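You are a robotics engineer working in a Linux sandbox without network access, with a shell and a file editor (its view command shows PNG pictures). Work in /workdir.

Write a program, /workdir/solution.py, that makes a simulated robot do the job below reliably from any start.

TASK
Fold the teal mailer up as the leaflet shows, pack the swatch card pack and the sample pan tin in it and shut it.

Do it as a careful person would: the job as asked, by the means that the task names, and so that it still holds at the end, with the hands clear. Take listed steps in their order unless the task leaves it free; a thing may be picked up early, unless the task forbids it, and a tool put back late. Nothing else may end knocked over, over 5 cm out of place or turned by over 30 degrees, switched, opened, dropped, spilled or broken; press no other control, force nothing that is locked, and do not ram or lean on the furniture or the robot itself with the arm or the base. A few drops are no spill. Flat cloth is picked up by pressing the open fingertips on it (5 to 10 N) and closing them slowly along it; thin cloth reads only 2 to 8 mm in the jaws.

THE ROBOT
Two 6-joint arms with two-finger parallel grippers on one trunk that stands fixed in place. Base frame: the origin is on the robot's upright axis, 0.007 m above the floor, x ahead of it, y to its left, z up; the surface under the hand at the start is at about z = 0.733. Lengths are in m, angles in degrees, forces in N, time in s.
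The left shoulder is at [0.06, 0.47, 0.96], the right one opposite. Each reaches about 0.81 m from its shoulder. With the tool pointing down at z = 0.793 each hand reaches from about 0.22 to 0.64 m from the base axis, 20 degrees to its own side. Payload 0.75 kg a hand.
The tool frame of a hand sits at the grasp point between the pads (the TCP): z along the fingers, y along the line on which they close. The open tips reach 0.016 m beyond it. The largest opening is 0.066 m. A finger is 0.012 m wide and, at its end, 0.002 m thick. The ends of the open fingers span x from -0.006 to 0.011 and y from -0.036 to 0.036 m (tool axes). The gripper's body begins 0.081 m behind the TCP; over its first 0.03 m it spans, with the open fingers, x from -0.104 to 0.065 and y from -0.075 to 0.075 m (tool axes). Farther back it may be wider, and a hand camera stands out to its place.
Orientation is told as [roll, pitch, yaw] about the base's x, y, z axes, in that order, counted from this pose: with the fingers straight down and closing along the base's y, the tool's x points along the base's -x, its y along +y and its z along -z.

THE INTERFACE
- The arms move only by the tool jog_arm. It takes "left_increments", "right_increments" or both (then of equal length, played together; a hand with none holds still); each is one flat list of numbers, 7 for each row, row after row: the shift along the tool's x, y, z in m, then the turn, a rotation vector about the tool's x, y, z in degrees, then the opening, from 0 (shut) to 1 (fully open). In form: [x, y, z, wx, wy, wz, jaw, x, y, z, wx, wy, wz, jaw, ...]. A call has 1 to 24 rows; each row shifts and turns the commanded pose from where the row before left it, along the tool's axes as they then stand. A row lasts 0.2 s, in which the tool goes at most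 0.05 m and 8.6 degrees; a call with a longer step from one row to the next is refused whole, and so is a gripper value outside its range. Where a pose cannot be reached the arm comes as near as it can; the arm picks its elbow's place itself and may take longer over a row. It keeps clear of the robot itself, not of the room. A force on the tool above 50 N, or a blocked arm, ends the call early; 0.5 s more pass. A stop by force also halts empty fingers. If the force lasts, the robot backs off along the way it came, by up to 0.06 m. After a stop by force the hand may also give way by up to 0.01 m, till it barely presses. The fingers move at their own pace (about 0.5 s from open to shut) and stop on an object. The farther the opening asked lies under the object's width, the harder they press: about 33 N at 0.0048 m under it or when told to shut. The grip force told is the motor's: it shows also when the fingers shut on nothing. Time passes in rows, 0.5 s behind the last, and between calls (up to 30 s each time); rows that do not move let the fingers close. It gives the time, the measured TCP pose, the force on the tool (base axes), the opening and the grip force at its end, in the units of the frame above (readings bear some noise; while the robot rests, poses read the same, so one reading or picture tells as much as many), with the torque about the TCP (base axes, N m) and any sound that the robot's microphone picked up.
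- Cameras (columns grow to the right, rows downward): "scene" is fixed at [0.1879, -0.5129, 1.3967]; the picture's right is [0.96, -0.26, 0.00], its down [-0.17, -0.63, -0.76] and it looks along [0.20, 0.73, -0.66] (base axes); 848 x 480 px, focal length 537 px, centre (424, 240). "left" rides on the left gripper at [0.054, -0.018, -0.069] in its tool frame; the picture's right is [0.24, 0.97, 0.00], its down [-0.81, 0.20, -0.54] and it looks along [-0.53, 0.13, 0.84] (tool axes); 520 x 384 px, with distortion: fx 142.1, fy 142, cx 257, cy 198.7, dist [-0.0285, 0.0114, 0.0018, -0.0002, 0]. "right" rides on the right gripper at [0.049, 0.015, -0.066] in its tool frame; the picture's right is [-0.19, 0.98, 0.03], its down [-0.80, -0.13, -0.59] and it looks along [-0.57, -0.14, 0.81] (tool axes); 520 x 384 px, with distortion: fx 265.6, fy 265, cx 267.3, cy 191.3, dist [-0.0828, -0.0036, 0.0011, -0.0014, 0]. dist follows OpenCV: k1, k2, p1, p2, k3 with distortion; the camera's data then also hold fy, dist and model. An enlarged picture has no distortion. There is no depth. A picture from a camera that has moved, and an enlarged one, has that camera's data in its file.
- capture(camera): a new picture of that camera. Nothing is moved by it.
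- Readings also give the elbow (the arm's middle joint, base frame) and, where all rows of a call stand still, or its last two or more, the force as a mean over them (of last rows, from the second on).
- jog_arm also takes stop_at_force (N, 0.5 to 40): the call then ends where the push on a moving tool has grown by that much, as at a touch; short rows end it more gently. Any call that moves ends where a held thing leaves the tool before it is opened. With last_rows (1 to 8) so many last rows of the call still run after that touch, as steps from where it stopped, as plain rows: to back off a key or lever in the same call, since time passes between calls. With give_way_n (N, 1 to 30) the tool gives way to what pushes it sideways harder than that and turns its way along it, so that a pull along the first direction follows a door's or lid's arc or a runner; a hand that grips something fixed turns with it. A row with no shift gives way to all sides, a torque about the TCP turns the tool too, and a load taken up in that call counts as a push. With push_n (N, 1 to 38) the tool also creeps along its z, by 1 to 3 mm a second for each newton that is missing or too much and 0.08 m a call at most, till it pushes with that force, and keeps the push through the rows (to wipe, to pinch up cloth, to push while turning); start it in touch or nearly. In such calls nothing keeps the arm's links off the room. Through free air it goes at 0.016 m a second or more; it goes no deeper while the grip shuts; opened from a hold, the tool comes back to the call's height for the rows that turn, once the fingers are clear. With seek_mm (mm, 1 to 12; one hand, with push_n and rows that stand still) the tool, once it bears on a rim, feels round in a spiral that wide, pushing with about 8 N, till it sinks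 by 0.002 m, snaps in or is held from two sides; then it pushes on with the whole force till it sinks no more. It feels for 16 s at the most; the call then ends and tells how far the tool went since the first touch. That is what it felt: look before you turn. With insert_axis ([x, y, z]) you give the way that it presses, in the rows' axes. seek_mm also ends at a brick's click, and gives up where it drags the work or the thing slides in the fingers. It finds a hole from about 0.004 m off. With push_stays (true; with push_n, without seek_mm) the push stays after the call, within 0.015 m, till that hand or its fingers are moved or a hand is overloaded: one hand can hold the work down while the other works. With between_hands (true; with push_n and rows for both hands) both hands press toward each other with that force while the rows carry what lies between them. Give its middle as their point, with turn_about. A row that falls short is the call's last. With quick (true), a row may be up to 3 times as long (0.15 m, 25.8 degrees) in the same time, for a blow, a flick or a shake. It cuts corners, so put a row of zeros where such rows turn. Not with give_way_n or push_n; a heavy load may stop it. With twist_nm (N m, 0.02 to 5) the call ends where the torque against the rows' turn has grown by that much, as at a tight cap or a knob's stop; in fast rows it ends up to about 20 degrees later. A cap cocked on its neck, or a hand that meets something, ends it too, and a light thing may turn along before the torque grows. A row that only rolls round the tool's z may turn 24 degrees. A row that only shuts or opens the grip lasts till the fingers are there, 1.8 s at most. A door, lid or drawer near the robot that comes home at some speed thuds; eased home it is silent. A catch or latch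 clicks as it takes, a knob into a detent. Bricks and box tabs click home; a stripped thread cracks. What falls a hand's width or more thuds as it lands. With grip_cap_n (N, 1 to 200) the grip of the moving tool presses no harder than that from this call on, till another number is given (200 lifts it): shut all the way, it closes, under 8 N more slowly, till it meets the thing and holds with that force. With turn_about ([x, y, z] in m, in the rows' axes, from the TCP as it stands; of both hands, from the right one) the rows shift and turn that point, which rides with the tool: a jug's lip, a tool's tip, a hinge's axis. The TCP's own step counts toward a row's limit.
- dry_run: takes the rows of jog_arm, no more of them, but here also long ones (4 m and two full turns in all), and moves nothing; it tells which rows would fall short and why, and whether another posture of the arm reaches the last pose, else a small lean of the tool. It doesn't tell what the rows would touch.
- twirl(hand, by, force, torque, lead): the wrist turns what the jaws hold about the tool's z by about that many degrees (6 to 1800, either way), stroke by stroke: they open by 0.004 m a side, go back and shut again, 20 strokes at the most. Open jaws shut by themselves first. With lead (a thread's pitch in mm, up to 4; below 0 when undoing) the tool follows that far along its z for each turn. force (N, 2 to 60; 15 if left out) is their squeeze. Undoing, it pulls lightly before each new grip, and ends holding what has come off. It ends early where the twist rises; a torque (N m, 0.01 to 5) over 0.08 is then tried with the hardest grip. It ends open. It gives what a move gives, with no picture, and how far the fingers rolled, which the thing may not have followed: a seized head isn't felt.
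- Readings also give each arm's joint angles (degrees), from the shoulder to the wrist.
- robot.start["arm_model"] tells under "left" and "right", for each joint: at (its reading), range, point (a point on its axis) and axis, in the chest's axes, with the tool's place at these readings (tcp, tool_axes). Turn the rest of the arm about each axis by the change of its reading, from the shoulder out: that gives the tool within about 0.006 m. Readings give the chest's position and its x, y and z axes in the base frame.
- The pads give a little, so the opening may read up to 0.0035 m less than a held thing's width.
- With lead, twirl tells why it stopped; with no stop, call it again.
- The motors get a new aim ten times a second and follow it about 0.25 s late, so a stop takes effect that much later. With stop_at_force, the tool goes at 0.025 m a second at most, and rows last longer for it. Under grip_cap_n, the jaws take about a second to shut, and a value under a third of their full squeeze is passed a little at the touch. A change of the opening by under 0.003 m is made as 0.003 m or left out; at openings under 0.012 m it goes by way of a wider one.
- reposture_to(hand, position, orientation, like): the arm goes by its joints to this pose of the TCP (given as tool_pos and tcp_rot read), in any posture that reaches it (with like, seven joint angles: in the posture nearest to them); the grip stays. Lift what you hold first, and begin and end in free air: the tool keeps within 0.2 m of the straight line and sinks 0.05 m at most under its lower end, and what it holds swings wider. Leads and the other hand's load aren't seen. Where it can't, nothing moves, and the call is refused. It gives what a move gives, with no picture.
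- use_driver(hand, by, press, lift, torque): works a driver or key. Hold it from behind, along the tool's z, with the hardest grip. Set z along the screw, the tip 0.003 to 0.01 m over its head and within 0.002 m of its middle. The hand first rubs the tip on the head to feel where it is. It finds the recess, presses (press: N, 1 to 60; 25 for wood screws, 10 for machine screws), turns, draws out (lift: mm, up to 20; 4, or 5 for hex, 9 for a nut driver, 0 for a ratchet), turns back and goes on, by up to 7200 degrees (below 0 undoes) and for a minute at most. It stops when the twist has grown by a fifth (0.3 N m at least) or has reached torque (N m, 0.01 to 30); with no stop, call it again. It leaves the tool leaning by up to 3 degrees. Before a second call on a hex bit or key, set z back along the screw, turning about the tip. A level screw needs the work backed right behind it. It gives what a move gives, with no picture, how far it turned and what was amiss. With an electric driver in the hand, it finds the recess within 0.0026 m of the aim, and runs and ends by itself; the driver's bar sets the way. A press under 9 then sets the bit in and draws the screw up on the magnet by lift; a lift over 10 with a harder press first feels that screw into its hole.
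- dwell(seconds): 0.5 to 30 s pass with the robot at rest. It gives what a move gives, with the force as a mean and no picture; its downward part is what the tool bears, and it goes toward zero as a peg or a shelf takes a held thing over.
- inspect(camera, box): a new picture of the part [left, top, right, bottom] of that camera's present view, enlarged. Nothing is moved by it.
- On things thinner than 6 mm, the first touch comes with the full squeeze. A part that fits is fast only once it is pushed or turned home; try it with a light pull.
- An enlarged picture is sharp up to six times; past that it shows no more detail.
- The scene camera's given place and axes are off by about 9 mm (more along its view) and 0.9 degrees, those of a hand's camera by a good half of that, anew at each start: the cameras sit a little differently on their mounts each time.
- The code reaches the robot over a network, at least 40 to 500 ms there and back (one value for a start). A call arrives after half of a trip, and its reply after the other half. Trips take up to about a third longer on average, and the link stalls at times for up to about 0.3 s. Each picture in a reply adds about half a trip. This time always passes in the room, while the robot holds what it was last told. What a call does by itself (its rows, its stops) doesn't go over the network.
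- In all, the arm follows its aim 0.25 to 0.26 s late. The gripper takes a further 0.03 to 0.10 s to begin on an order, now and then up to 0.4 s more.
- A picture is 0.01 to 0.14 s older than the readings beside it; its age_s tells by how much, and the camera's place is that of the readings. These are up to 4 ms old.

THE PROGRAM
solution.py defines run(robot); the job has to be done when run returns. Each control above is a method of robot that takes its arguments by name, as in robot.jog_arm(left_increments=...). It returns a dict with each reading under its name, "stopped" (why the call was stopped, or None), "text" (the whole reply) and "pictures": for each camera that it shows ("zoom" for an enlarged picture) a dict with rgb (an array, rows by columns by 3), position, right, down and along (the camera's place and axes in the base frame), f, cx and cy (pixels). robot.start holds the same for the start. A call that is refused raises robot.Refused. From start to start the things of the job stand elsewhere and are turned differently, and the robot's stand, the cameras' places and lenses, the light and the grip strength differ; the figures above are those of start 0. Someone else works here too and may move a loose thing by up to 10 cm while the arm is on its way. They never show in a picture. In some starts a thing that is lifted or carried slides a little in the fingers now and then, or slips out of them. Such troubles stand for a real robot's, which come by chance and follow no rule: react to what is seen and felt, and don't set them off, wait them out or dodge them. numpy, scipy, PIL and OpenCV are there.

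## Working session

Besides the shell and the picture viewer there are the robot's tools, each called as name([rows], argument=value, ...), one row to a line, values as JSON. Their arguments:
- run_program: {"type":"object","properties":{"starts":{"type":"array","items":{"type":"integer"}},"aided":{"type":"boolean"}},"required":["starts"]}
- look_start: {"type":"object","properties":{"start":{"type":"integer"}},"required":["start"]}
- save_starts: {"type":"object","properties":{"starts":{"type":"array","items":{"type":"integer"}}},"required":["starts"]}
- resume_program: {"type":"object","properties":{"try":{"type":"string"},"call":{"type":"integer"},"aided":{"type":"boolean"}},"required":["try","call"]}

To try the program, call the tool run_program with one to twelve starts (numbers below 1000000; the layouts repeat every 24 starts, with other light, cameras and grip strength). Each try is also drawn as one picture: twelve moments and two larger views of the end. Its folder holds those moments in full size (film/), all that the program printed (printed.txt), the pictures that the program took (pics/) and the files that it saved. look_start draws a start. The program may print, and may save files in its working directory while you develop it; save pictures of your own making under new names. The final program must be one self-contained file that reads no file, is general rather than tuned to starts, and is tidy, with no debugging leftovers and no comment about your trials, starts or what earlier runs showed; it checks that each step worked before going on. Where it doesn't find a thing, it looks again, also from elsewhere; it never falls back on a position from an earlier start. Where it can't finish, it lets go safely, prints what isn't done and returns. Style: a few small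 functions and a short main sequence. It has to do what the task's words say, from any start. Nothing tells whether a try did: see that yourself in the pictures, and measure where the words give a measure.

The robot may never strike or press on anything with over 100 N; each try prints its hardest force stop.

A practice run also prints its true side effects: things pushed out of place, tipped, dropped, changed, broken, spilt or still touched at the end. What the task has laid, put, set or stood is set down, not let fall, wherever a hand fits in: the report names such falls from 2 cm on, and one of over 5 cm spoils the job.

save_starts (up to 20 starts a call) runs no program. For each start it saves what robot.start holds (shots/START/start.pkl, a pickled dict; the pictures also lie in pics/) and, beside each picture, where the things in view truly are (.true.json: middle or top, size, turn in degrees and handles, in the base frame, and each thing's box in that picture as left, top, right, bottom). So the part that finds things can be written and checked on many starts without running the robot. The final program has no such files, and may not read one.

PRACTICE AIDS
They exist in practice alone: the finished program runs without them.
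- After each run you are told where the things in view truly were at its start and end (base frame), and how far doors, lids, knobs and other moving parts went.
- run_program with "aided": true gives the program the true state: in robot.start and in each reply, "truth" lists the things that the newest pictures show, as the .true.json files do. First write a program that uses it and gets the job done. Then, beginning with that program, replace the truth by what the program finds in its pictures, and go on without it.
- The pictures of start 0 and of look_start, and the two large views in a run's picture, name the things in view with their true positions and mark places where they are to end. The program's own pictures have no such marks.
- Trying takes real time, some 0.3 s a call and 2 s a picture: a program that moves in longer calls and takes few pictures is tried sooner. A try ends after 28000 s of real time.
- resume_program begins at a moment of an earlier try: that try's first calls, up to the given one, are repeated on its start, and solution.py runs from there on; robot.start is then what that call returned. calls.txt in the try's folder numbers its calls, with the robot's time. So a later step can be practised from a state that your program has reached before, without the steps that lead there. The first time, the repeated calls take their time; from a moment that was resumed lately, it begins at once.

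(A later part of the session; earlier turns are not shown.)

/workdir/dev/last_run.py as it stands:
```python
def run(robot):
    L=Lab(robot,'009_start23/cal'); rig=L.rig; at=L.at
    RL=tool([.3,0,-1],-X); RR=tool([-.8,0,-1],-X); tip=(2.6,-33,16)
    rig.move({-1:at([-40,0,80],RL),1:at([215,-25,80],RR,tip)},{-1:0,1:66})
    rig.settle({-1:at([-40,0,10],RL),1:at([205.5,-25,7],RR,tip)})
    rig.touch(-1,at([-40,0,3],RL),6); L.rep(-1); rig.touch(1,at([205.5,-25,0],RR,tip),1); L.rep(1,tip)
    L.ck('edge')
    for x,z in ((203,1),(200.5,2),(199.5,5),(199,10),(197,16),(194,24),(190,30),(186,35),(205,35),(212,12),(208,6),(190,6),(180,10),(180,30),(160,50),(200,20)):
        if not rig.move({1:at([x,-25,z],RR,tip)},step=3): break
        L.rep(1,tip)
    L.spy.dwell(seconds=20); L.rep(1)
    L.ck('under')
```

View /workdir/view/m.png

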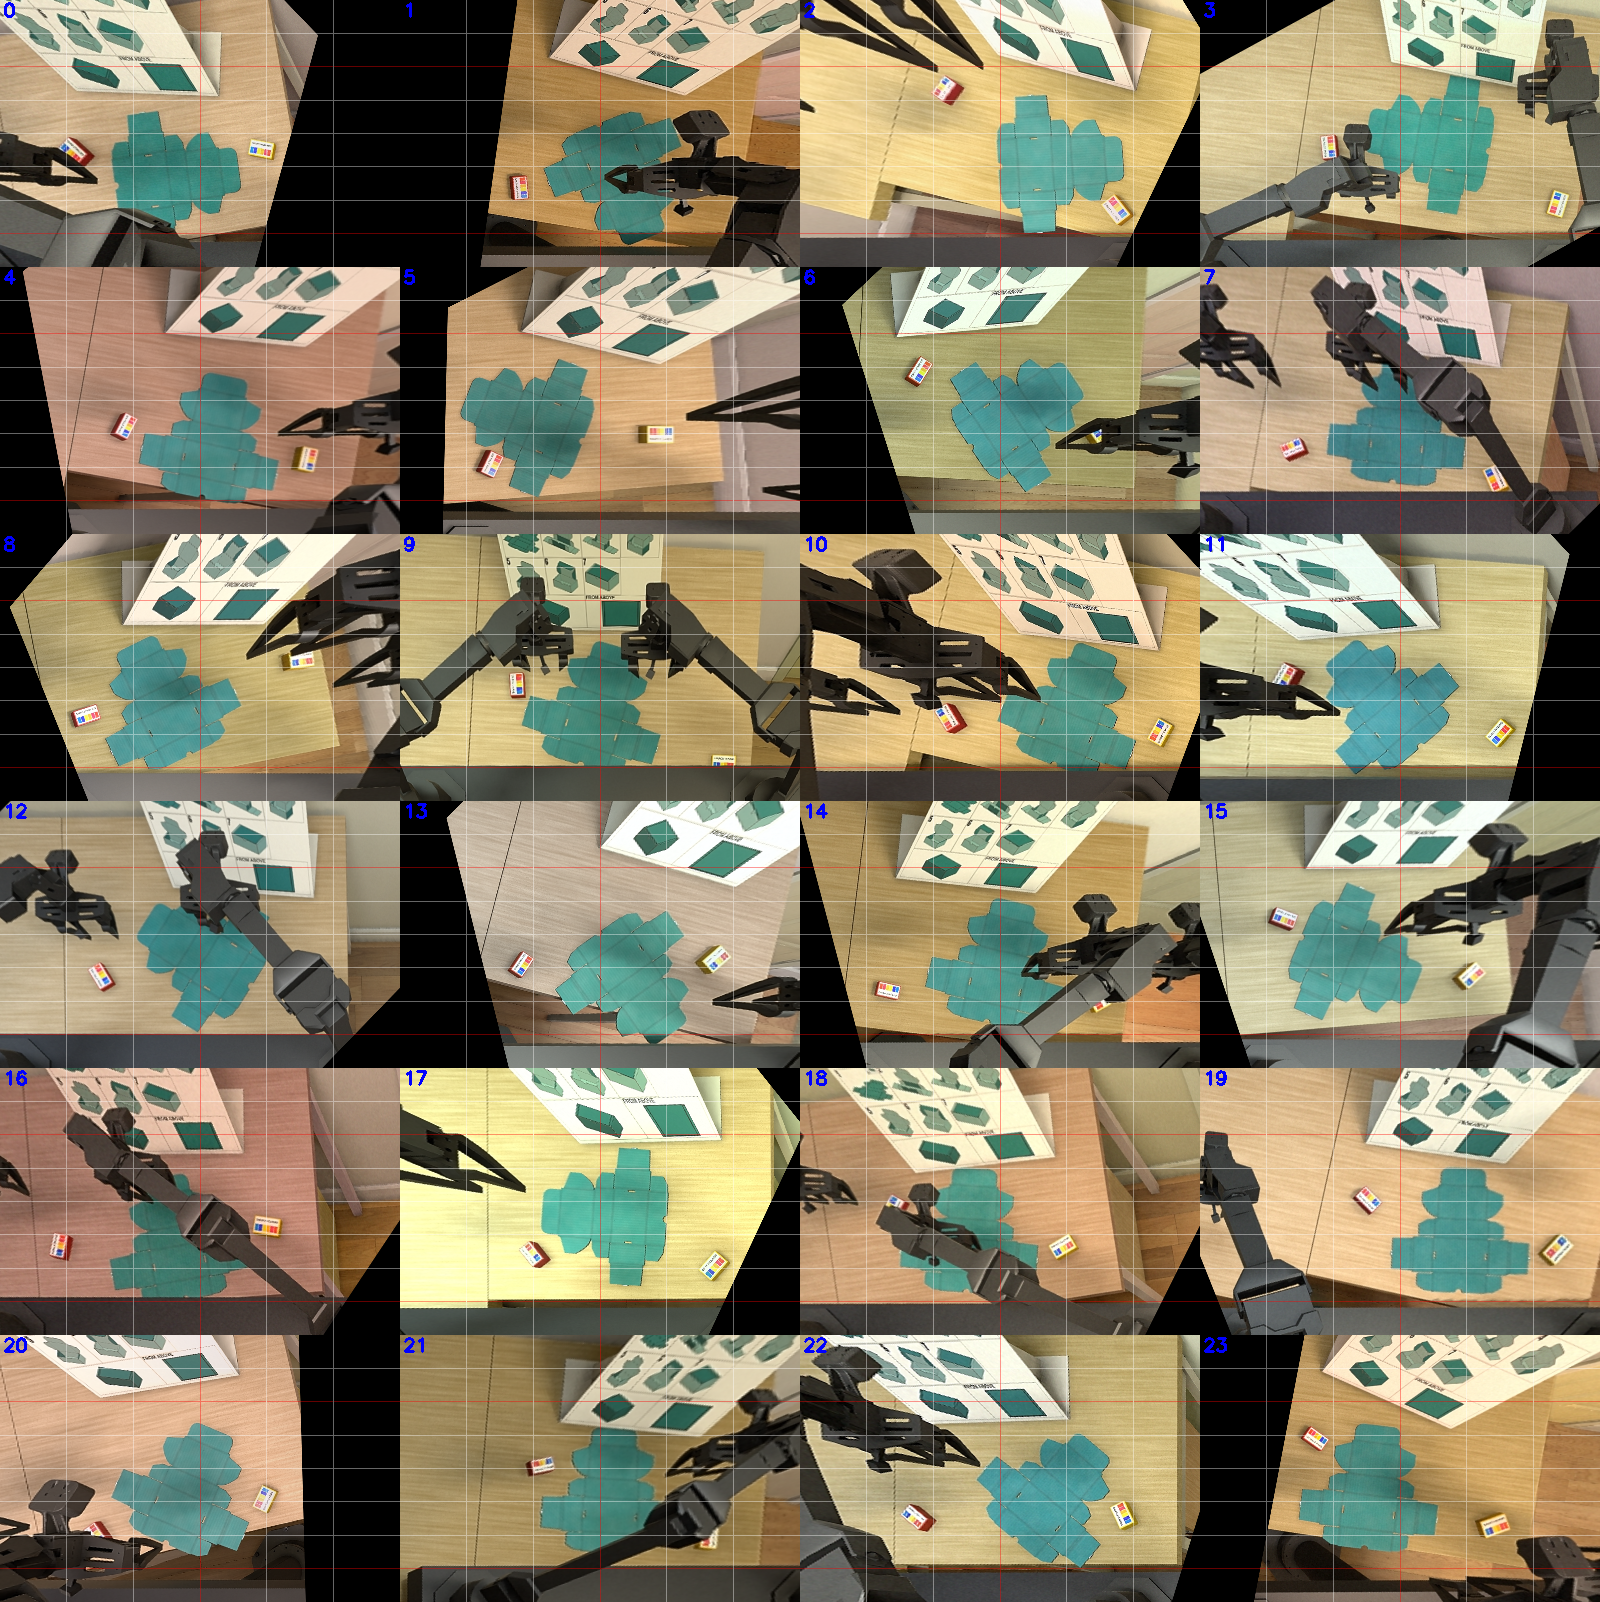

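```bash
cd /workdir && ls -la . src dev && cat mk.sh
```

```text
.:
total 76
drwxr-xr-x 10 agent agent  4096 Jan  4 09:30 .
drwxr-xr-x 22 root  root   4096 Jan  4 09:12 ..
drwxr-xr-x  2 agent agent  4096 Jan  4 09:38 __pycache__
drwxr-xr-x  2 agent agent  4096 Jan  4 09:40 dev
-rwxr-xr-x  1 agent agent   285 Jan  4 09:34 mk.sh
drwxr-xr-x  2 agent agent  4096 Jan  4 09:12 pics
drwxr-xr-x 17 agent agent  4096 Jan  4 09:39 runs
drwxr-xr-x 26 agent agent  4096 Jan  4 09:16 shots
-rw-r--r--  1 agent agent 26726 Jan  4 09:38 solution.py
drwxr-xr-x  2 agent agent  4096 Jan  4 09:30 src
drwxr-xr-x  3 agent agent  4096 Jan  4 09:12 start0
drwxr-xr-x  2 agent agent  4096 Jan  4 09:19 view

dev:
total 84
drwxr-xr-x  2 agent agent 4096 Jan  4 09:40 .
drwxr-xr-x 10 agent agent 4096 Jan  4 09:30 ..
-rw-r--r--  1 agent agent  522 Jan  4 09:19 a1.py
-rw-r--r--  1 agent agent 1115 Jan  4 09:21 a2.py
-rw-r--r--  1 agent agent  805 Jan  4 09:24 a3.py
-rw-r--r--  1 agent agent  410 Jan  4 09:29 a4.py
-rw-r--r--  1 agent agent 4156 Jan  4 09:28 cal1.py
-rw-r--r--  1 agent agent 1492 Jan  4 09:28 cal2.py
-rw-r--r--  1 agent agent 3376 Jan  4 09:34 devtools.py
-rw-r--r--  1 agent agent 1375 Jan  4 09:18 geom0.py
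-rw-r--r--  1 agent agent  702 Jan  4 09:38 last_run.py
-rw-r--r--  1 agent agent 6592 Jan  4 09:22 lib0.py
-rw-r--r--  1 agent agent  580 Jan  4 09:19 mont.py
-rw-r--r--  1 agent agent 1558 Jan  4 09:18 poses.json
-rw-r--r--  1 agent agent 1932 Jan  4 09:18 rect.py
-rw-r--r--  1 agent agent 1923 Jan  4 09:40 smoke.py
-rw-r--r--  1 agent agent  370 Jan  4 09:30 t1.py
-rw-r--r--  1 agent agent 1002 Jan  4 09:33 t2.py
-rw-r--r--  1 agent agent 1133 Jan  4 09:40 t3.py

src:
total 36
drwxr-xr-x  2 agent agent  4096 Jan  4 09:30 .
drwxr-xr-x 10 agent agent  4096 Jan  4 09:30 ..
-rw-r--r--  1 agent agent  2890 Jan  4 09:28 a_geom.py
-rw-r--r--  1 agent agent  3385 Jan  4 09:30 b_model.py
-rw-r--r--  1 agent agent  6270 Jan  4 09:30 c_vision.py
-rw-r--r--  1 agent agent 10103 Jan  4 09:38 d_robot.py
#!/bin/bash
# usage: mk.sh <<EOF (run function) EOF ; mk.sh - reuses the last one
cd /workdir; [ "$1" = "-" ] || cat > dev/last_run.py
cat src/[a-y]_*.py dev/devtools.py dev/last_run.py > solution.py; python3 -m py_compile solution.py && { [ -n "$NOSMOKE" ] || python3 dev/smoke.py; }
```

```bash
cd /workdir && cat src/a_geom.py src/b_model.py src/c_vision.py
```

```text
import cv2
import numpy as np
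from scipy.optimize import least_squares
from scipy.spatial.transform import Rotation

# ---------------------------------------------------------------- geometry (mm and degrees throughout)

X, Y, Z = np.eye(3)
DOWN = np.diag([-1.0, 1.0, -1.0])
inv, norm = np.linalg.inv, np.linalg.norm


def unit(v):
    return np.asarray(v, float) / max(norm(v), 1e-12)


def cos(deg):
    return np.cos(np.radians(deg))


def sin(deg):
    return np.sin(np.radians(deg))


def atan2(y, x):
    return np.degrees(np.arctan2(y, x))


def wrap(deg, period=360):
    return (deg + period / 2) % period - period / 2


def rot(vector):
    """Rotation matrix of a rotation vector."""
    return cv2.Rodrigues(np.radians(np.asarray(vector, float)))[0]


def rotvec(R):
    return np.degrees(Rotation.from_matrix(R).as_rotvec())


def pose(p=(0, 0, 0), R=None):
    T = np.eye(4)
    T[:3, 3] = p
    if R is not None:
        T[:3, :3] = R
    return T


def nudge(six):
    """Pose of a shift and a rotation vector."""
    return pose(six[:3], rot(six[3:6]))


def carry(T, points):
    return np.asarray(points, float) @ T[:3, :3].T + T[:3, 3]


def blend(A, B, s):
    return pose(A[:3, 3] + s * (B[:3, 3] - A[:3, 3]), A[:3, :3] @ rot(s * rotvec(A[:3, :3].T @ B[:3, :3])))


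# ---------------------------------------------------------------- the arms' kinematics

UPPER_ARM, FOREARM, WRIST_TO_TCP = np.array([59.55, 0, 300]), 300.0, 199.7
FLANGE = np.array([[0, 0, 1.0], [0, 1, 0], [-1, 0, 0]])


def shoulder(side):
    """side is +1 for the right arm and -1 for the left one."""
    return np.array([60.0, -470.0 * side, 960.0])


def forward(side, q):
    R = rot(side * q[0] * Z) @ rot(q[1] * Y)
    elbow = shoulder(side) + R @ UPPER_ARM
    R = R @ rot((q[2] - 90) * Y)
    wrist = elbow + R[:, 0] * FOREARM
    R = R @ rot(side * q[3] * X) @ rot(q[4] * Y) @ rot(side * q[5] * X)
    return pose(wrist + R[:, 0] * WRIST_TO_TCP, R @ FLANGE)


def inverse(side, T):
    d = T[:3, 3] - T[:3, 2] * WRIST_TO_TCP - shoulder(side)
    upper = norm(UPPER_ARM)
    span = min(norm(d), upper + FOREARM - 1e-3)
    at_shoulder, at_wrist = (np.degrees(np.arccos((a * a + span * span - b * b) / (2 * a * span)))
                             for a, b in ((upper, FOREARM), (FOREARM, upper)))
    heading, rise = atan2(d[1], d[0]), atan2(d[2], norm(d[:2]))
    lean, dip = 90 - rise - at_shoulder - atan2(UPPER_ARM[0], UPPER_ARM[2]), at_wrist - rise
    R = (rot(heading * Z) @ rot(dip * Y)).T @ T[:3, :3] @ FLANGE.T
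    return np.array([side * heading, lean, dip + 90 - lean, side * atan2(R[1, 0], -R[2, 0]),
                     atan2(norm(R[1:, 0]), R[0, 0]), side * atan2(R[0, 1], R[0, 2])])


def read_pose(reply, name):
    R = Rotation.from_euler("xyz", reply[name + "_tcp_rot"], degrees=True).as_matrix()
    return pose(1000 * np.array(reply[name + "_tool_pos"]), R @ DOWN)


# ---------------------------------------------------------------- the mailer: x to its right, y to its lid, z up

CARD = 3.0


def build_panels():
    """name -> (parent, a point of the crease, the way out from it, outline), all on the flat blank."""
    def both(half):
        return half + [(-x, y) for x, y in half[::-1]]

    ear = [(80, 54.8), (124, 54.8), (127, 58), (127, 92), (102, 106.5), (80, 107.8)]
    wing = [(72, 113), (80, 114), (90, 118.5), (100, 127), (110, 138.5), (120.5, 153.5), (120.5, 185.5), (72, 202.7)]
    tuck = [(67.3, 209.3), (67.3, 242), (65.8, 249.7), (61.4, 256.1), (55, 260.5), (47.3, 262)]
    panels = {
        "base": (None, (0, 0), (0, 0), both([(83.3, -51.5), (83.3, 51.5)])),
        "front": ("base", (0, -51.5), (0, -1), both([(4, -99), (9, -103), (11, -109.3), (80, -109.3), (80, -51.5)])),
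        "back": ("base", (0, 51.5), (0, 1), both([(80, 51.5), (80, 109.4)])),
        "lid": ("back", (0, 109.4), (0, 1), both([(72, 109.4), (72, 209.3)])),
        "tuck": ("lid", (0, 209.3), (0, 1), both(tuck)),
    }
    for s in (1, -1):
        for name, parent, x, outline in (
                ("front ear", "front", 80, [(x, -y) for x, y in ear[::-1]]),
                ("back ear", "back", 80, ear),
                ("wing", "lid", 72, wing),
                ("outer", "base", 83.3, [(83.3, -52.8), (141.3, -52.8), (141.3, 52.8), (83.3, 52.8)]),
                ("top", ("outer", s), 141.3, [(141.3, -48.7), (148.1, -48.5), (148.1, 48.5), (141.3, 48.7)]),
                ("inner", ("top", s), 148.1, [(148.1, -48.5), (203, -45.7), (203, 45.7), (148.1, 48.5)])):
            panels[name, s] = (parent, (s * x, 0), (s, 0), [(s * u, v) for u, v in outline[::s]])
    return {name: (parent, np.array([*at, CARD / 2]), np.array([*out, 0.0]), np.array(outline, float))
            for name, (parent, at, out, outline) in panels.items()}


PANELS = build_panels()


def panel_poses(angles):
    """Where each panel of the flat blank is carried to in the mailer's frame, for these crease angles."""
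    poses = {}
    for name, (parent, at, out, _) in PANELS.items():
        R = rot(angles.get(name, 0) * np.array([out[1], -out[0], 0]))
        poses[name] = poses[parent] @ pose(at - R @ at, R) if parent else np.eye(4)
    return poses


def inside(outline, points):
    x, y = points[..., :1], points[..., 1:2]
    (x0, y0), (x1, y1) = outline.T, np.roll(outline, -1, 0).T
    return (((y0 > y) != (y1 > y)) & (x < x0 + (y - y0) * (x1 - x0) / (y1 - y0 + 1e-12))).sum(-1) % 2 == 1


def on_blank(points):
    return np.any([inside(outline, points) for *_, outline in PANELS.values()], 0)


def rim_samples(outline, pitch):
    """Points along an anticlockwise outline, with their outward normals."""
    points, normals = [], []
    for a, b in zip(outline, np.roll(outline, -1, 0)):
        count = int(norm(b - a) / pitch)
        for k in range(count):
            points.append([*(a + (b - a) * (k + 0.5) / count), 0])
            normals.append(unit([b[1] - a[1], a[0] - b[0], 0]))
    return np.array(points), np.array(normals)


def blank_rim():
    points, normals = map(np.vstack, zip(*(rim_samples(outline, 5) for *_, outline in PANELS.values())))
    free = ~on_blank(points + 6 * normals) & ~((abs(points[:, 0]) > 200) & (abs(points[:, 1]) < 14))
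    return points[free] + CARD * Z, normals[free]


RIM, RIM_NORMALS = blank_rim()


# ---------------------------------------------------------------- pictures

class View:
    """A picture with its lens model and the camera's pose."""

    def __init__(self, picture):
        self.lens = picture
        u, _, v = np.linalg.svd(np.c_[picture["right"], picture["down"], picture["along"]])
        self.told = self.pose = pose(1000 * np.array(picture["position"]), u @ v)
        self.rgb = cv2.GaussianBlur(picture["rgb"].astype(np.float32), (0, 0), 0.8)
        red, cyan = self.rgb[..., 0], self.rgb[..., 1:].mean(2)
        self.teal = (cyan - red) / (cyan + 15) > 0.2
        self.dark = (self.rgb.max(2) < 70) & ~self.teal
        self.size = np.array(self.teal.shape[::-1])

    def pixels(self, local):
        """Pixels of points in the camera's frame, and which of them are in the picture."""
        xy = local[:, :2] / np.maximum(local[:, 2:], 1)
        seen = local[:, 2] > 10
        if "dist" in self.lens:
            k1, k2, p1, p2, _ = self.lens["dist"]
            x, y = np.clip(xy, -3, 3).T
            r2 = x * x + y * y
            seen &= (r2 < 4) & (1 + 3 * k1 * r2 + 5 * k2 * r2 ** 2 > 0.35)
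            gain = 1 + k1 * r2 + k2 * r2 ** 2
            xy = np.c_[x * gain + 2 * p1 * x * y + p2 * (r2 + 2 * x * x),
                       y * gain + 2 * p2 * x * y + p1 * (r2 + 2 * y * y)]
        uv = xy * [self.lens["f"], self.lens.get("fy", self.lens["f"])] + [self.lens["cx"] - 0.5, self.lens["cy"] - 0.5]
        return uv, seen & (uv > 3).all(1) & (uv < self.size - 4).all(1)

    def project(self, points):
        return self.pixels(carry(inv(self.pose), points))

    def sample(self, image, uv, seen):
        """The image's values at these pixels, and zero where they aren't seen."""
        u, v = np.where(seen[:, None], uv + 0.5, 0).astype(int).T
        return (image[v, u].T * seen).T

    def evidence(self):
        """+1 on teal card, -1 on anything else, 0 where the robot may be in the way."""
        return np.where(self.teal, 1.0, np.where(self.dark, 0.0, -1.0))

    def profiles(self, local, tangents, normals, reach):
        """Colours across model edges (camera frame): pixels, image normals, offsets, colours, which are seen."""
        uv, seen = self.pixels(local)
        along = self.pixels(local + tangents)[0] - uv
        across = np.c_[along[:, 1], -along[:, 0]] / (norm(along, axis=1, keepdims=True) + 1e-9)
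        across *= np.sign(((self.pixels(local + normals)[0] - uv) * across).sum(1))[:, None]
        offsets = np.arange(-reach, reach + 0.1, 0.5)
        grid = np.clip(uv[:, None] + across[:, None] * offsets[:, None], -10, 2000).astype(np.float32)
        colours = cv2.remap(self.rgb, grid[..., 0], grid[..., 1], cv2.INTER_LINEAR, borderMode=cv2.BORDER_REPLICATE)
        return uv, across, offsets, colours, seen


def plane_grid(xs, ys, z):
    x, y = np.meshgrid(xs, ys, indexing="ij")
    return np.stack([x, y, np.full(x.shape, z)], -1).astype(float)


def search_blank(views, table):
    """Rough pose of the flat blank and how well it matches (0 to 1), by sliding its shape over the table."""
    cell = 8
    grid = plane_grid(np.arange(-150, 1000, cell), np.arange(-850, 850, cell), table)
    votes = sum(v.sample(v.evidence(), *v.project(grid.reshape(-1, 3))) for v in views)
    votes = np.clip(votes, -1, 1).reshape(grid.shape[:2]).astype(np.float32)
    patch = plane_grid(*[np.arange(-36, 37) * cell] * 2, 0)
    shape = on_blank(patch).astype(np.float32)
    shape = (2 * shape - cv2.dilate(shape, np.ones((5, 5))))
    best = (-1, None)
    for yaw in range(0, 360, 3):
        turned = cv2.warpAffine(shape, cv2.getRotationMatrix2D((36, 36), yaw, 1), shape.shape)
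        _, score, _, (j, i) = cv2.minMaxLoc(cv2.matchTemplate(votes, turned, cv2.TM_CCORR))
        if score > best[0]:
            best = score, pose(grid[i + 36, j + 36], rot(yaw * Z))
    return best[1], best[0] / abs(shape).sum()


def match_rim(view, blank, reach):
    """Finds the flat blank's rim (blank: its pose in the camera's frame) within reach pixels of where it should be."""
    turn = blank[:3, :3].T
    uv, across, offsets, colours, found = view.profiles(
        carry(blank, RIM), np.cross(Z, RIM_NORMALS) @ turn, RIM_NORMALS @ turn, reach + 5)
    around = (cv2.dilate(view.teal.astype(np.uint8), np.ones((21, 21))) > 0) & ~view.teal & ~view.dark
    teal, table = np.median(view.rgb[view.teal][::7], 0), unit(np.median(view.rgb[around][::3], 0))
    axis = teal - table * (teal @ table)
    level = colours @ axis / (axis @ teal)
    drop = level[:, :-2] - level[:, 2:]
    rows, k = np.arange(len(RIM)), 8 + drop[:, 8:-8].argmax(1)
    window = np.arange(-5, 6)
    weight = np.maximum(drop[rows[:, None], k[:, None] + window] - 0.3 * drop[rows, k][:, None], 0)
    shift = offsets[k + 1] + 0.5 * (weight @ window) / (weight.sum(1) + 1e-9)
    found &= (level[rows, k - 7] > 0.4) & (level[rows, k + 9] < 0.25) & (colours[rows, k + 9].max(1) > 80)
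    return found, (uv + across * shift[:, None])[found], across[found]


def fit_blank(view, blank, slack):
    """Pose of the flat blank in the camera's frame with its covariance, from a guess up to slack degrees off."""
    if view.teal.sum() < 1500:
        return None
    guess = inv(view.pose) @ blank
    probes = carry(guess, np.vstack([RIM[::2] + d * RIM_NORMALS[::2] for d in (-18, -6, 6, 18)]))
    expected, evidence = np.where(on_blank(carry(inv(guess), probes)), 1, -1), view.evidence()

    def agreement(turn):
        uv, seen = view.pixels(probes @ turn.T)
        return (view.sample(evidence, uv, seen) * expected - 0.5 * seen).sum()

    steps = np.arange(-slack, slack + 0.1, max(1.0, slack / 7))
    fit = pose(R=max((rot([a, b, 0]) for a in steps for b in steps), key=agreement)) @ guess
    for reach in (12, 8, 4, 2):
        found, uv, across = match_rim(view, fit, reach)
        if found.sum() < 70:
            return None
        result = least_squares(lambda v: ((view.pixels(carry(nudge(v) @ fit, RIM[found]))[0] - uv) * across).sum(1),
                               np.zeros(6), loss="cauchy", f_scale=reach / 4, max_nfev=12)
        fit = nudge(result.x) @ fit
    if np.median(abs(result.fun)) > 0.45:
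        return None
    return fit, inv(result.jac.T @ result.jac + 1e-6 * np.eye(6))
```

```bash
cd /workdir && cat src/d_robot.py dev/devtools.py dev/smoke.py
```

```text
# ---------------------------------------------------------------- moving the arms

OPEN = 66.0
DEAD_BAND = np.array([0.16, 0.9, 0.45, 0.05, 0.24, 0.1])
SAG = np.array([0, 0.25, 0.1, 0, 0, 0])
ERROR_SPREAD = np.array([1.5, 1, 1, 3, 2, 3, 2, 2, 2, 0.4, 0.4, 0.4, 5, 5, 5, 1, 1, 1])


class Trouble(Exception):
    """A step can't be done."""


class Arm:
    """One arm: what it was told, where it should be, and how its readings differ from the truth."""

    def __init__(self, name, side, start):
        self.name, self.side = name, side
        self.error = np.zeros(18)  # joint offsets, the foot's pose, the camera's pose
        self.way = np.zeros(6)  # which way each joint last turned
        self.bias = -SAG
        self.jaw = 1000 * start[name + "_gripper_width"]
        self.read(start)
        self.command = self.aim = self.reading

    def read(self, reply):
        self.reading = read_pose(reply, self.name)
        self.force = np.array(reply.get(self.name + "_mean force", reply[self.name + "_force"]))
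        self.width = 1000 * reply[self.name + "_gripper_width"]

    def foot(self, error):
        return pose(shoulder(self.side)) @ nudge(error[6:12]) @ pose(-shoulder(self.side))

    def true_pose(self, reading, error):
        return self.foot(error) @ forward(self.side, inverse(self.side, reading) + error[:6])

    def camera_pose(self, view, error):
        return self.true_pose(view.reading, error) @ inv(view.reading) @ view.told @ nudge(error[12:])

    def now(self):
        return self.true_pose(self.reading, self.error)

    def joints(self, T):
        return inverse(self.side, inv(self.foot(self.error)) @ T) - self.error[:6]

    def row(self, T, jaw):
        """The row that takes the tool to the true pose T, leading each joint by its friction."""
        q = self.joints(T)
        self.way = np.clip(self.way + (q - self.joints(self.aim)) / 0.1, -1, 1)
        command = forward(self.side, q + DEAD_BAND * self.way + self.bias)
        step = inv(self.command) @ command
        self.command, self.aim, self.jaw = command, T, jaw
        return [float(v) for v in (*step[:3, 3] / 1000, *rotvec(step[:3, :3]), np.clip(jaw / OPEN, 0, 1))]

    def trim(self):
        """Takes what the joints fall short of their aim as their bias. Only for a hand that touches nothing."""
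        self.bias = self.bias + self.joints(self.aim) - self.joints(self.now())
        self.aim = self.now()

    def restart(self):
        self.command, self.aim, self.way, self.bias = self.reading, self.now(), np.zeros(6), np.zeros(6)


class Rig:
    """Both arms and the cameras."""

    def __init__(self, robot):
        self.robot = robot
        self.arms = {1: Arm("right", 1, robot.start), -1: Arm("left", -1, robot.start)}
        self.scene_error = np.zeros(6)

    def play(self, paths, **options):
        """Runs side -> [(pose, jaw), ...], one entry a row. False if the robot cut it short."""
        count = max(map(len, paths.values()))
        for first in range(0, count, 24):
            rows = {self.arms[s].name + "_increments":
                    [v for k in range(first, min(count, first + 24)) for v in self.arms[s].row(*path[min(k, len(path) - 1)])]
                    for s, path in paths.items()}
            self.reply = self.robot.jog_arm(**rows, **options)
            for arm in self.arms.values():
                arm.read(self.reply)
            if self.reply["stopped"] or "out of reach" in self.reply["text"]:
                for s in paths:
                    self.arms[s].restart()
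                return False
        return True

    def move(self, goals, jaws=None, step=28.0, turn=5.0, **options):
        """Takes hands through side -> pose or list of poses, in step with each other."""
        jaws = jaws or {}
        goals = {**{s: self.arms[s].aim for s in jaws}, **goals}
        routes = {s: [self.arms[s].aim, *np.reshape(g, (-1, 4, 4))] for s, g in goals.items()}
        paths = {s: [] for s in routes}
        for k in range(1, max(map(len, routes.values()))):
            legs = {s: (r[min(k - 1, len(r) - 1)], r[min(k, len(r) - 1)]) for s, r in routes.items()}
            count = 1 + int(max(max(norm((B - A)[:3, 3]) / step, norm(rotvec(A[:3, :3].T @ B[:3, :3])) / turn)
                                for A, B in legs.values()))
            for s, (A, B) in legs.items():
                paths[s] += [(blend(A, B, (i + 1) / count), jaws.get(s, self.arms[s].jaw)) for i in range(count)]
        return self.play(paths, **options)

    def settle(self, goals, jaws=None, within=0.8, **options):
        """Like move, in free air, and then corrects what the soft joints fell short by."""
        ok = self.move({s: [*np.reshape(g, (-1, 4, 4)), np.reshape(g, (-1, 4, 4))[-1]] for s, g in goals.items()}, jaws, **options)
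        ends = {s: np.reshape(g, (-1, 4, 4))[-1] for s, g in goals.items()}
        for _ in range(3):
            off = {s: [T, T] for s, T in ends.items() if norm((self.arms[s].now() - T)[:3, 3]) > within}
            if VERBOSE: print('   settle', [(self.arms[s].now() - T)[:3, 3] for s, T in ends.items()])
            if not off:
                break
            for s in off:
                self.arms[s].trim()
            ok = self.move(off)
        return ok

    def touch(self, side, goal, depth=0.0):
        """Lowers the hand to goal and on till it sinks no more; leaves it aimed depth mm under that touch."""
        arm = self.arms[side]
        self.move({side: goal}, step=4)
        for _ in range(8):
            before = arm.now()[2, 3]
            self.move({side: pose(-2 * Z) @ arm.aim})
            if before - arm.now()[2, 3] < 0.4 and (arm.now() - arm.aim)[2, 3] > 3 and arm.force[2] > 6:
                break
        else:
            raise Trouble("the hand met nothing where it should have touched down")
        touched = arm.now()
        self.move({side: pose((touched[2, 3] - depth - arm.aim[2, 3]) * Z) @ arm.aim})
        return touched

    def look(self, side):
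        arm = self.arms[side]
        view = View(self.robot.capture(camera=arm.name)["pictures"][arm.name])
        view.side, view.reading = side, arm.reading
        view.pose = arm.camera_pose(view, arm.error)
        return view

    def look_from_scene(self, point, size):
        """An enlarged picture of the scene camera that shows size mm around a point."""
        lens, point = self.scene.lens, np.array([point], float)
        half = 0.5 * size * lens["f"] / carry(inv(self.scene.pose), point)[0, 2] * self.scene.size / self.scene.size[1]
        half = np.minimum(half, self.scene.size / 2)
        middle = np.clip(self.scene.project(point)[0][0], half, self.scene.size - half)
        box = [int(v) for v in (*(middle - half), *(middle + half))]
        view = View(self.robot.inspect(camera="scene", box=box)["pictures"]["zoom"])
        view.side, view.pose = 0, view.told @ nudge(self.scene_error)
        return view

    def calibrate(self, sightings, blank):
        """Fits the errors of arms and cameras to [(view, pose of the blank in it, covariance)]; gives the blank's pose."""
        floor = np.diag([0.4, 0.4, 0.4, 0.1, 0.1, 0.1]) ** 2
        weights = [np.linalg.cholesky(inv(cov + floor * abs(view.side))).T for view, _, cov in sightings]
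        spread = np.r_[100, 100, 15, 20, 9, 9, 15, 0.9, 0.9, 0.9, ERROR_SPREAD, ERROR_SPREAD]

        def unpack(v):
            return blank @ nudge([*v[:3], 0, 0, v[3]]), v[4:10], {1: v[10:28], -1: v[28:]}

        def misfit(v):
            placed, scene_error, errors = unpack(v)
            parts = [v / spread]
            for (view, seen, _), weight in zip(sightings, weights):
                s = view.side
                camera = self.arms[s].camera_pose(view, errors[s]) if s else view.told @ nudge(scene_error)
                off = seen @ inv(placed) @ camera
                parts.append(weight @ np.r_[off[:3, 3], rotvec(off[:3, :3])])
            return np.concatenate(parts)

        first = np.r_[np.zeros(4), self.scene_error, self.arms[1].error, self.arms[-1].error]
        result = least_squares(misfit, first, x_scale=spread, loss="soft_l1", f_scale=3, max_nfev=15)
        placed, self.scene_error, errors = unpack(result.x)
        self.scene.pose = self.scene.told @ nudge(self.scene_error)
        for s, arm in self.arms.items():
            q = arm.joints(arm.aim)
            arm.error = errors[s]
            arm.aim = arm.true_pose(forward(s, q), arm.error)
        return placed


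def tool(z, y):
    """Orientation with the fingers along z, closing along y as nearly as may be."""
    x = unit(np.cross(y, z))
    return np.c_[x, np.cross(unit(z), x), unit(z)]


def parked(side):
    return pose([300, -400 * side, 1010], DOWN)


def survey(rig):
    """Finds the flat blank and calibrates both arms on it."""
    views = {name: View(picture) for name, picture in rig.robot.start["pictures"].items()}
    rig.scene = views["scene"]
    blank, _ = search_blank(views.values(), 742)
    sightings = []
    for s in (1, -1):
        rig.move({-s: parked(-s)})
        middle = carry(blank, [0, 40, 0])
        spot = np.array([np.clip(middle[0], 340, 420), -s * max(-s * middle[1], -30), middle[2]])
        for dx, dy, height, roll, pitch, yaw in ((0, 60, 190, 0, 0, 0), (30, 40, 120, 40, 0, 0), (0, 0, 100, 15, -25, 40),
                                                 (-30, 0, 90, 35, 0, 90), (40, 80, 110, -10, 15, 130), (50, 20, 100, 10, 20, 50)):
            R = rot(s * roll * X) @ rot(pitch * Y) @ rot(s * yaw * Z) @ DOWN
            rig.move({s: [pose(spot + [dx, -s * dy, 0] - height * R[:, 2], R)] * 3})
            view = rig.look(s)
            fit = fit_blank(view, blank, 10)
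            if fit:
                sightings.append((view, *fit))
        rig.move({s: parked(s)})
        blank = rig.calibrate(sightings, blank)
    view = rig.look_from_scene(carry(blank, [0, 60, 0]), 450)
    fit = fit_blank(view, blank, 3)
    if fit:
        sightings.append((view, *fit))
    print("sightings", [v.side for v, *_ in sightings])
    return rig.calibrate(sightings, blank)


import pickle, os, time, json
np.set_printoptions(precision=1,suppress=True,linewidth=200)
SHORT={'front wall':'front','back wall':'back','lid':'lid','tuck flap':'tuck'}
for _n,_s in(('right',1),('left',-1)):
    for _a,_b in(('front ear','front ear'),('back ear','back ear'),('lid wing','wing'),('outer wall','outer'),('wall top','top'),('inner wall','inner')): SHORT[_n+' '+_a]=(_b,_s)
def nm(k): return k if isinstance(k,str) else ('R' if k[1]>0 else 'L')+{'front ear':'fe','back ear':'be'}.get(k[0],k[0][:3])
class Spy:
    def __init__(s,robot):
        s._r=robot; s.start=robot.start; s.Refused=robot.Refused; s.truth={}; s.n=0; s.t=0; s.fresh=set(); s._note(robot.start)
    def _note(s,r):
        s.t=r.get('t',s.t)
        if r.get('truth'):
            s.fresh=set()
            for t in r['truth']:
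                k=t['name'].replace('teal mailer ',''); k=SHORT.get(k,k); s.truth[k]=t; s.fresh.add(k)
    def __getattr__(s,name):
        def f(**k):
            r=getattr(s._r,name)(**k); s.n+=1; s._note(r)
            if name=='jog_arm':
                x=[l for l in r['text'].split('\n') if not l.startswith(('left_','right_','chest','t:')) and 'allow' not in l]
                if x: print('  !!',s.n,' | '.join(x)[:260])
            return r
        return f
    def angles(s): return ' '.join(f"{nm(k)}={t['now']:.0f}{'' if k in s.fresh else '?'}" for k,t in sorted(s.truth.items(),key=lambda a:nm(a[0])) if 'now' in t and abs(t['now'])>.5)
    def box(s):
        t=s.truth['teal mailer']; return pose(1000*np.array(t['centre'])-1.5*Z,rot(t['yaw']*Z))
class _P(pickle.Pickler):
    def persistent_id(s,o): return o.__name__ if isinstance(o,type) and globals().get(o.__name__) is o and o.__module__==__name__ else None
class _U(pickle.Unpickler):
    def persistent_load(s,n): return globals()[n]
def dump(o,path):
    with open(path,'wb') as f: _P(f).dump(o)
def load(path): return _U(open(path,'rb')).load()
def checkpoint(name,spy,rig,**kw):
    rig.move({s:a.aim for s,a in rig.arms.items()})
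    r=rig.robot; rig.robot=None
    dump((rig,spy.n,spy.truth,kw),name+'.ck'); rig.robot=r
    print('CHECKPOINT',name,'call',spy.n,'t',spy.t)
def restore(path,spy):
    rig,spy.n,truth,kw=load('/workdir/runs/'+path+'.ck'); rig.robot=spy; spy.truth={**truth,**spy.truth}
    if type(spy._r).__name__=='Mock': spy._r.mock(rig)
    new=Rig(spy)
    for a,b in((rig,new),(rig.arms[1],new.arms[1]),(rig.arms[-1],new.arms[-1])):
        for k,v in b.__dict__.items(): a.__dict__.setdefault(k,v)
    return rig,kw
VERBOSE=False
class Lab:
    def __init__(s,robot,ck=None):
        s.spy=Spy(robot)
        if ck: s.rig,kw=restore(ck,s.spy); s.__dict__.update(kw)
        if not hasattr(s,'T2W'): s.T2W=s.B@inv(s.spy.box())
    def sync(s):
        B=s.T2W@s.spy.box(); B[2,3]=s.B[2,3]; s.B=B
    def at(s,p,R,tip=(2.6,0,15.5)): return s.B@pose(p,R)@pose(-np.array(tip))
    def rep(s,h,tip=(2.6,0,15.5),tag=''):
        a=s.rig.arms[h]; f=lambda T:carry(inv(s.B)@T,tip); D=inv(s.B)@s.T2W@s.spy.box()
        print(s.spy.n,tag,'RL'[h<0],f(a.aim),f(a.now())-f(a.aim),'F',(a.force@s.B[:3,:3]).round().astype(int),'box',D[:3,3].round().astype(int),round(rotvec(D[:3,:3])[2]),s.spy.truth['teal mailer']['tilt'],s.spy.angles())
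    def zoom(s,p,size=200): return s.rig.look_from_scene(carry(s.B,p),size)
    def ck(s,name): checkpoint(name,s.spy,s.rig,B=s.B,T2W=s.T2W)
# kinematic stand-in for the robot: catches typos, over-long rows and joint limits before a real try
import io,contextlib,sys,traceback
exec(open('solution.py').read())
class Mock:
    class Refused(Exception): pass
    def __init__(s):
        s.start=pickle.load(open('/workdir/shots/23/start.pkl','rb')); s.start['truth']=json.load(open('/workdir/shots/23/pics/000_scene.true.json'))['things']
        s.T={h:read_pose(s.start,h) for h in('left','right')}; s.w={h:.066 for h in s.T}; s.warn={}; s.n=0
    def mock(s,rig):
        s.T={a.name:a.command for a in rig.arms.values()}
    def jog_arm(s,**k):
        r=dict(s.start); r['truth']=None; s.n+=1
        for h,sd in(('left',-1),('right',1)):
            for row in np.reshape(k.get(h+'_increments',[]),(-1,7)):
                assert norm(row[:3])<=.05 and norm(row[3:6])<=8.6,(s.n,h,row)
                s.T[h]=s.T[h]@nudge(np.r_[row[:3]*1000,row[3:6]]); s.w[h]=row[6]*.066
                q=inverse(sd,s.T[h])
                if q[1]>69 or q[2]<14 or abs(q[3])>172 or not 8<q[4]<124 or abs(q[5])>173: s.warn[s.n,h]=q.round()
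            r[h+'_tool_pos']=s.T[h][:3,3]/1000; r[h+'_tcp_rot']=Rotation.from_matrix(s.T[h][:3,:3]@DOWN).as_euler('xyz',degrees=True); r[h+'_gripper_width']=s.w[h]
        return r
    def dwell(s,**k): return s.jog_arm()
    def dry_run(s,**k): return {'text':'every row is in reach'}
    def capture(s,camera): return {'pictures':s.start['pictures']}
    def inspect(s,camera,box): return {'pictures':{'zoom':s.start['pictures'][camera]}}
os.makedirs('/tmp/smoke',exist_ok=True); os.chdir('/tmp/smoke'); m=Mock()
Rig.touch=lambda s,side,goal,depth=0:(s.move({side:goal}),goal)[1]
_restore=restore
def restore(path,spy):
    spy.truth={}; return _restore(path,spy)
try:
    with contextlib.redirect_stdout(io.StringIO()): run(m)
    print('smoke ok',m.n,list(m.warn.items())[:6])
except Exception: print(traceback.format_exc()[-900:])
```

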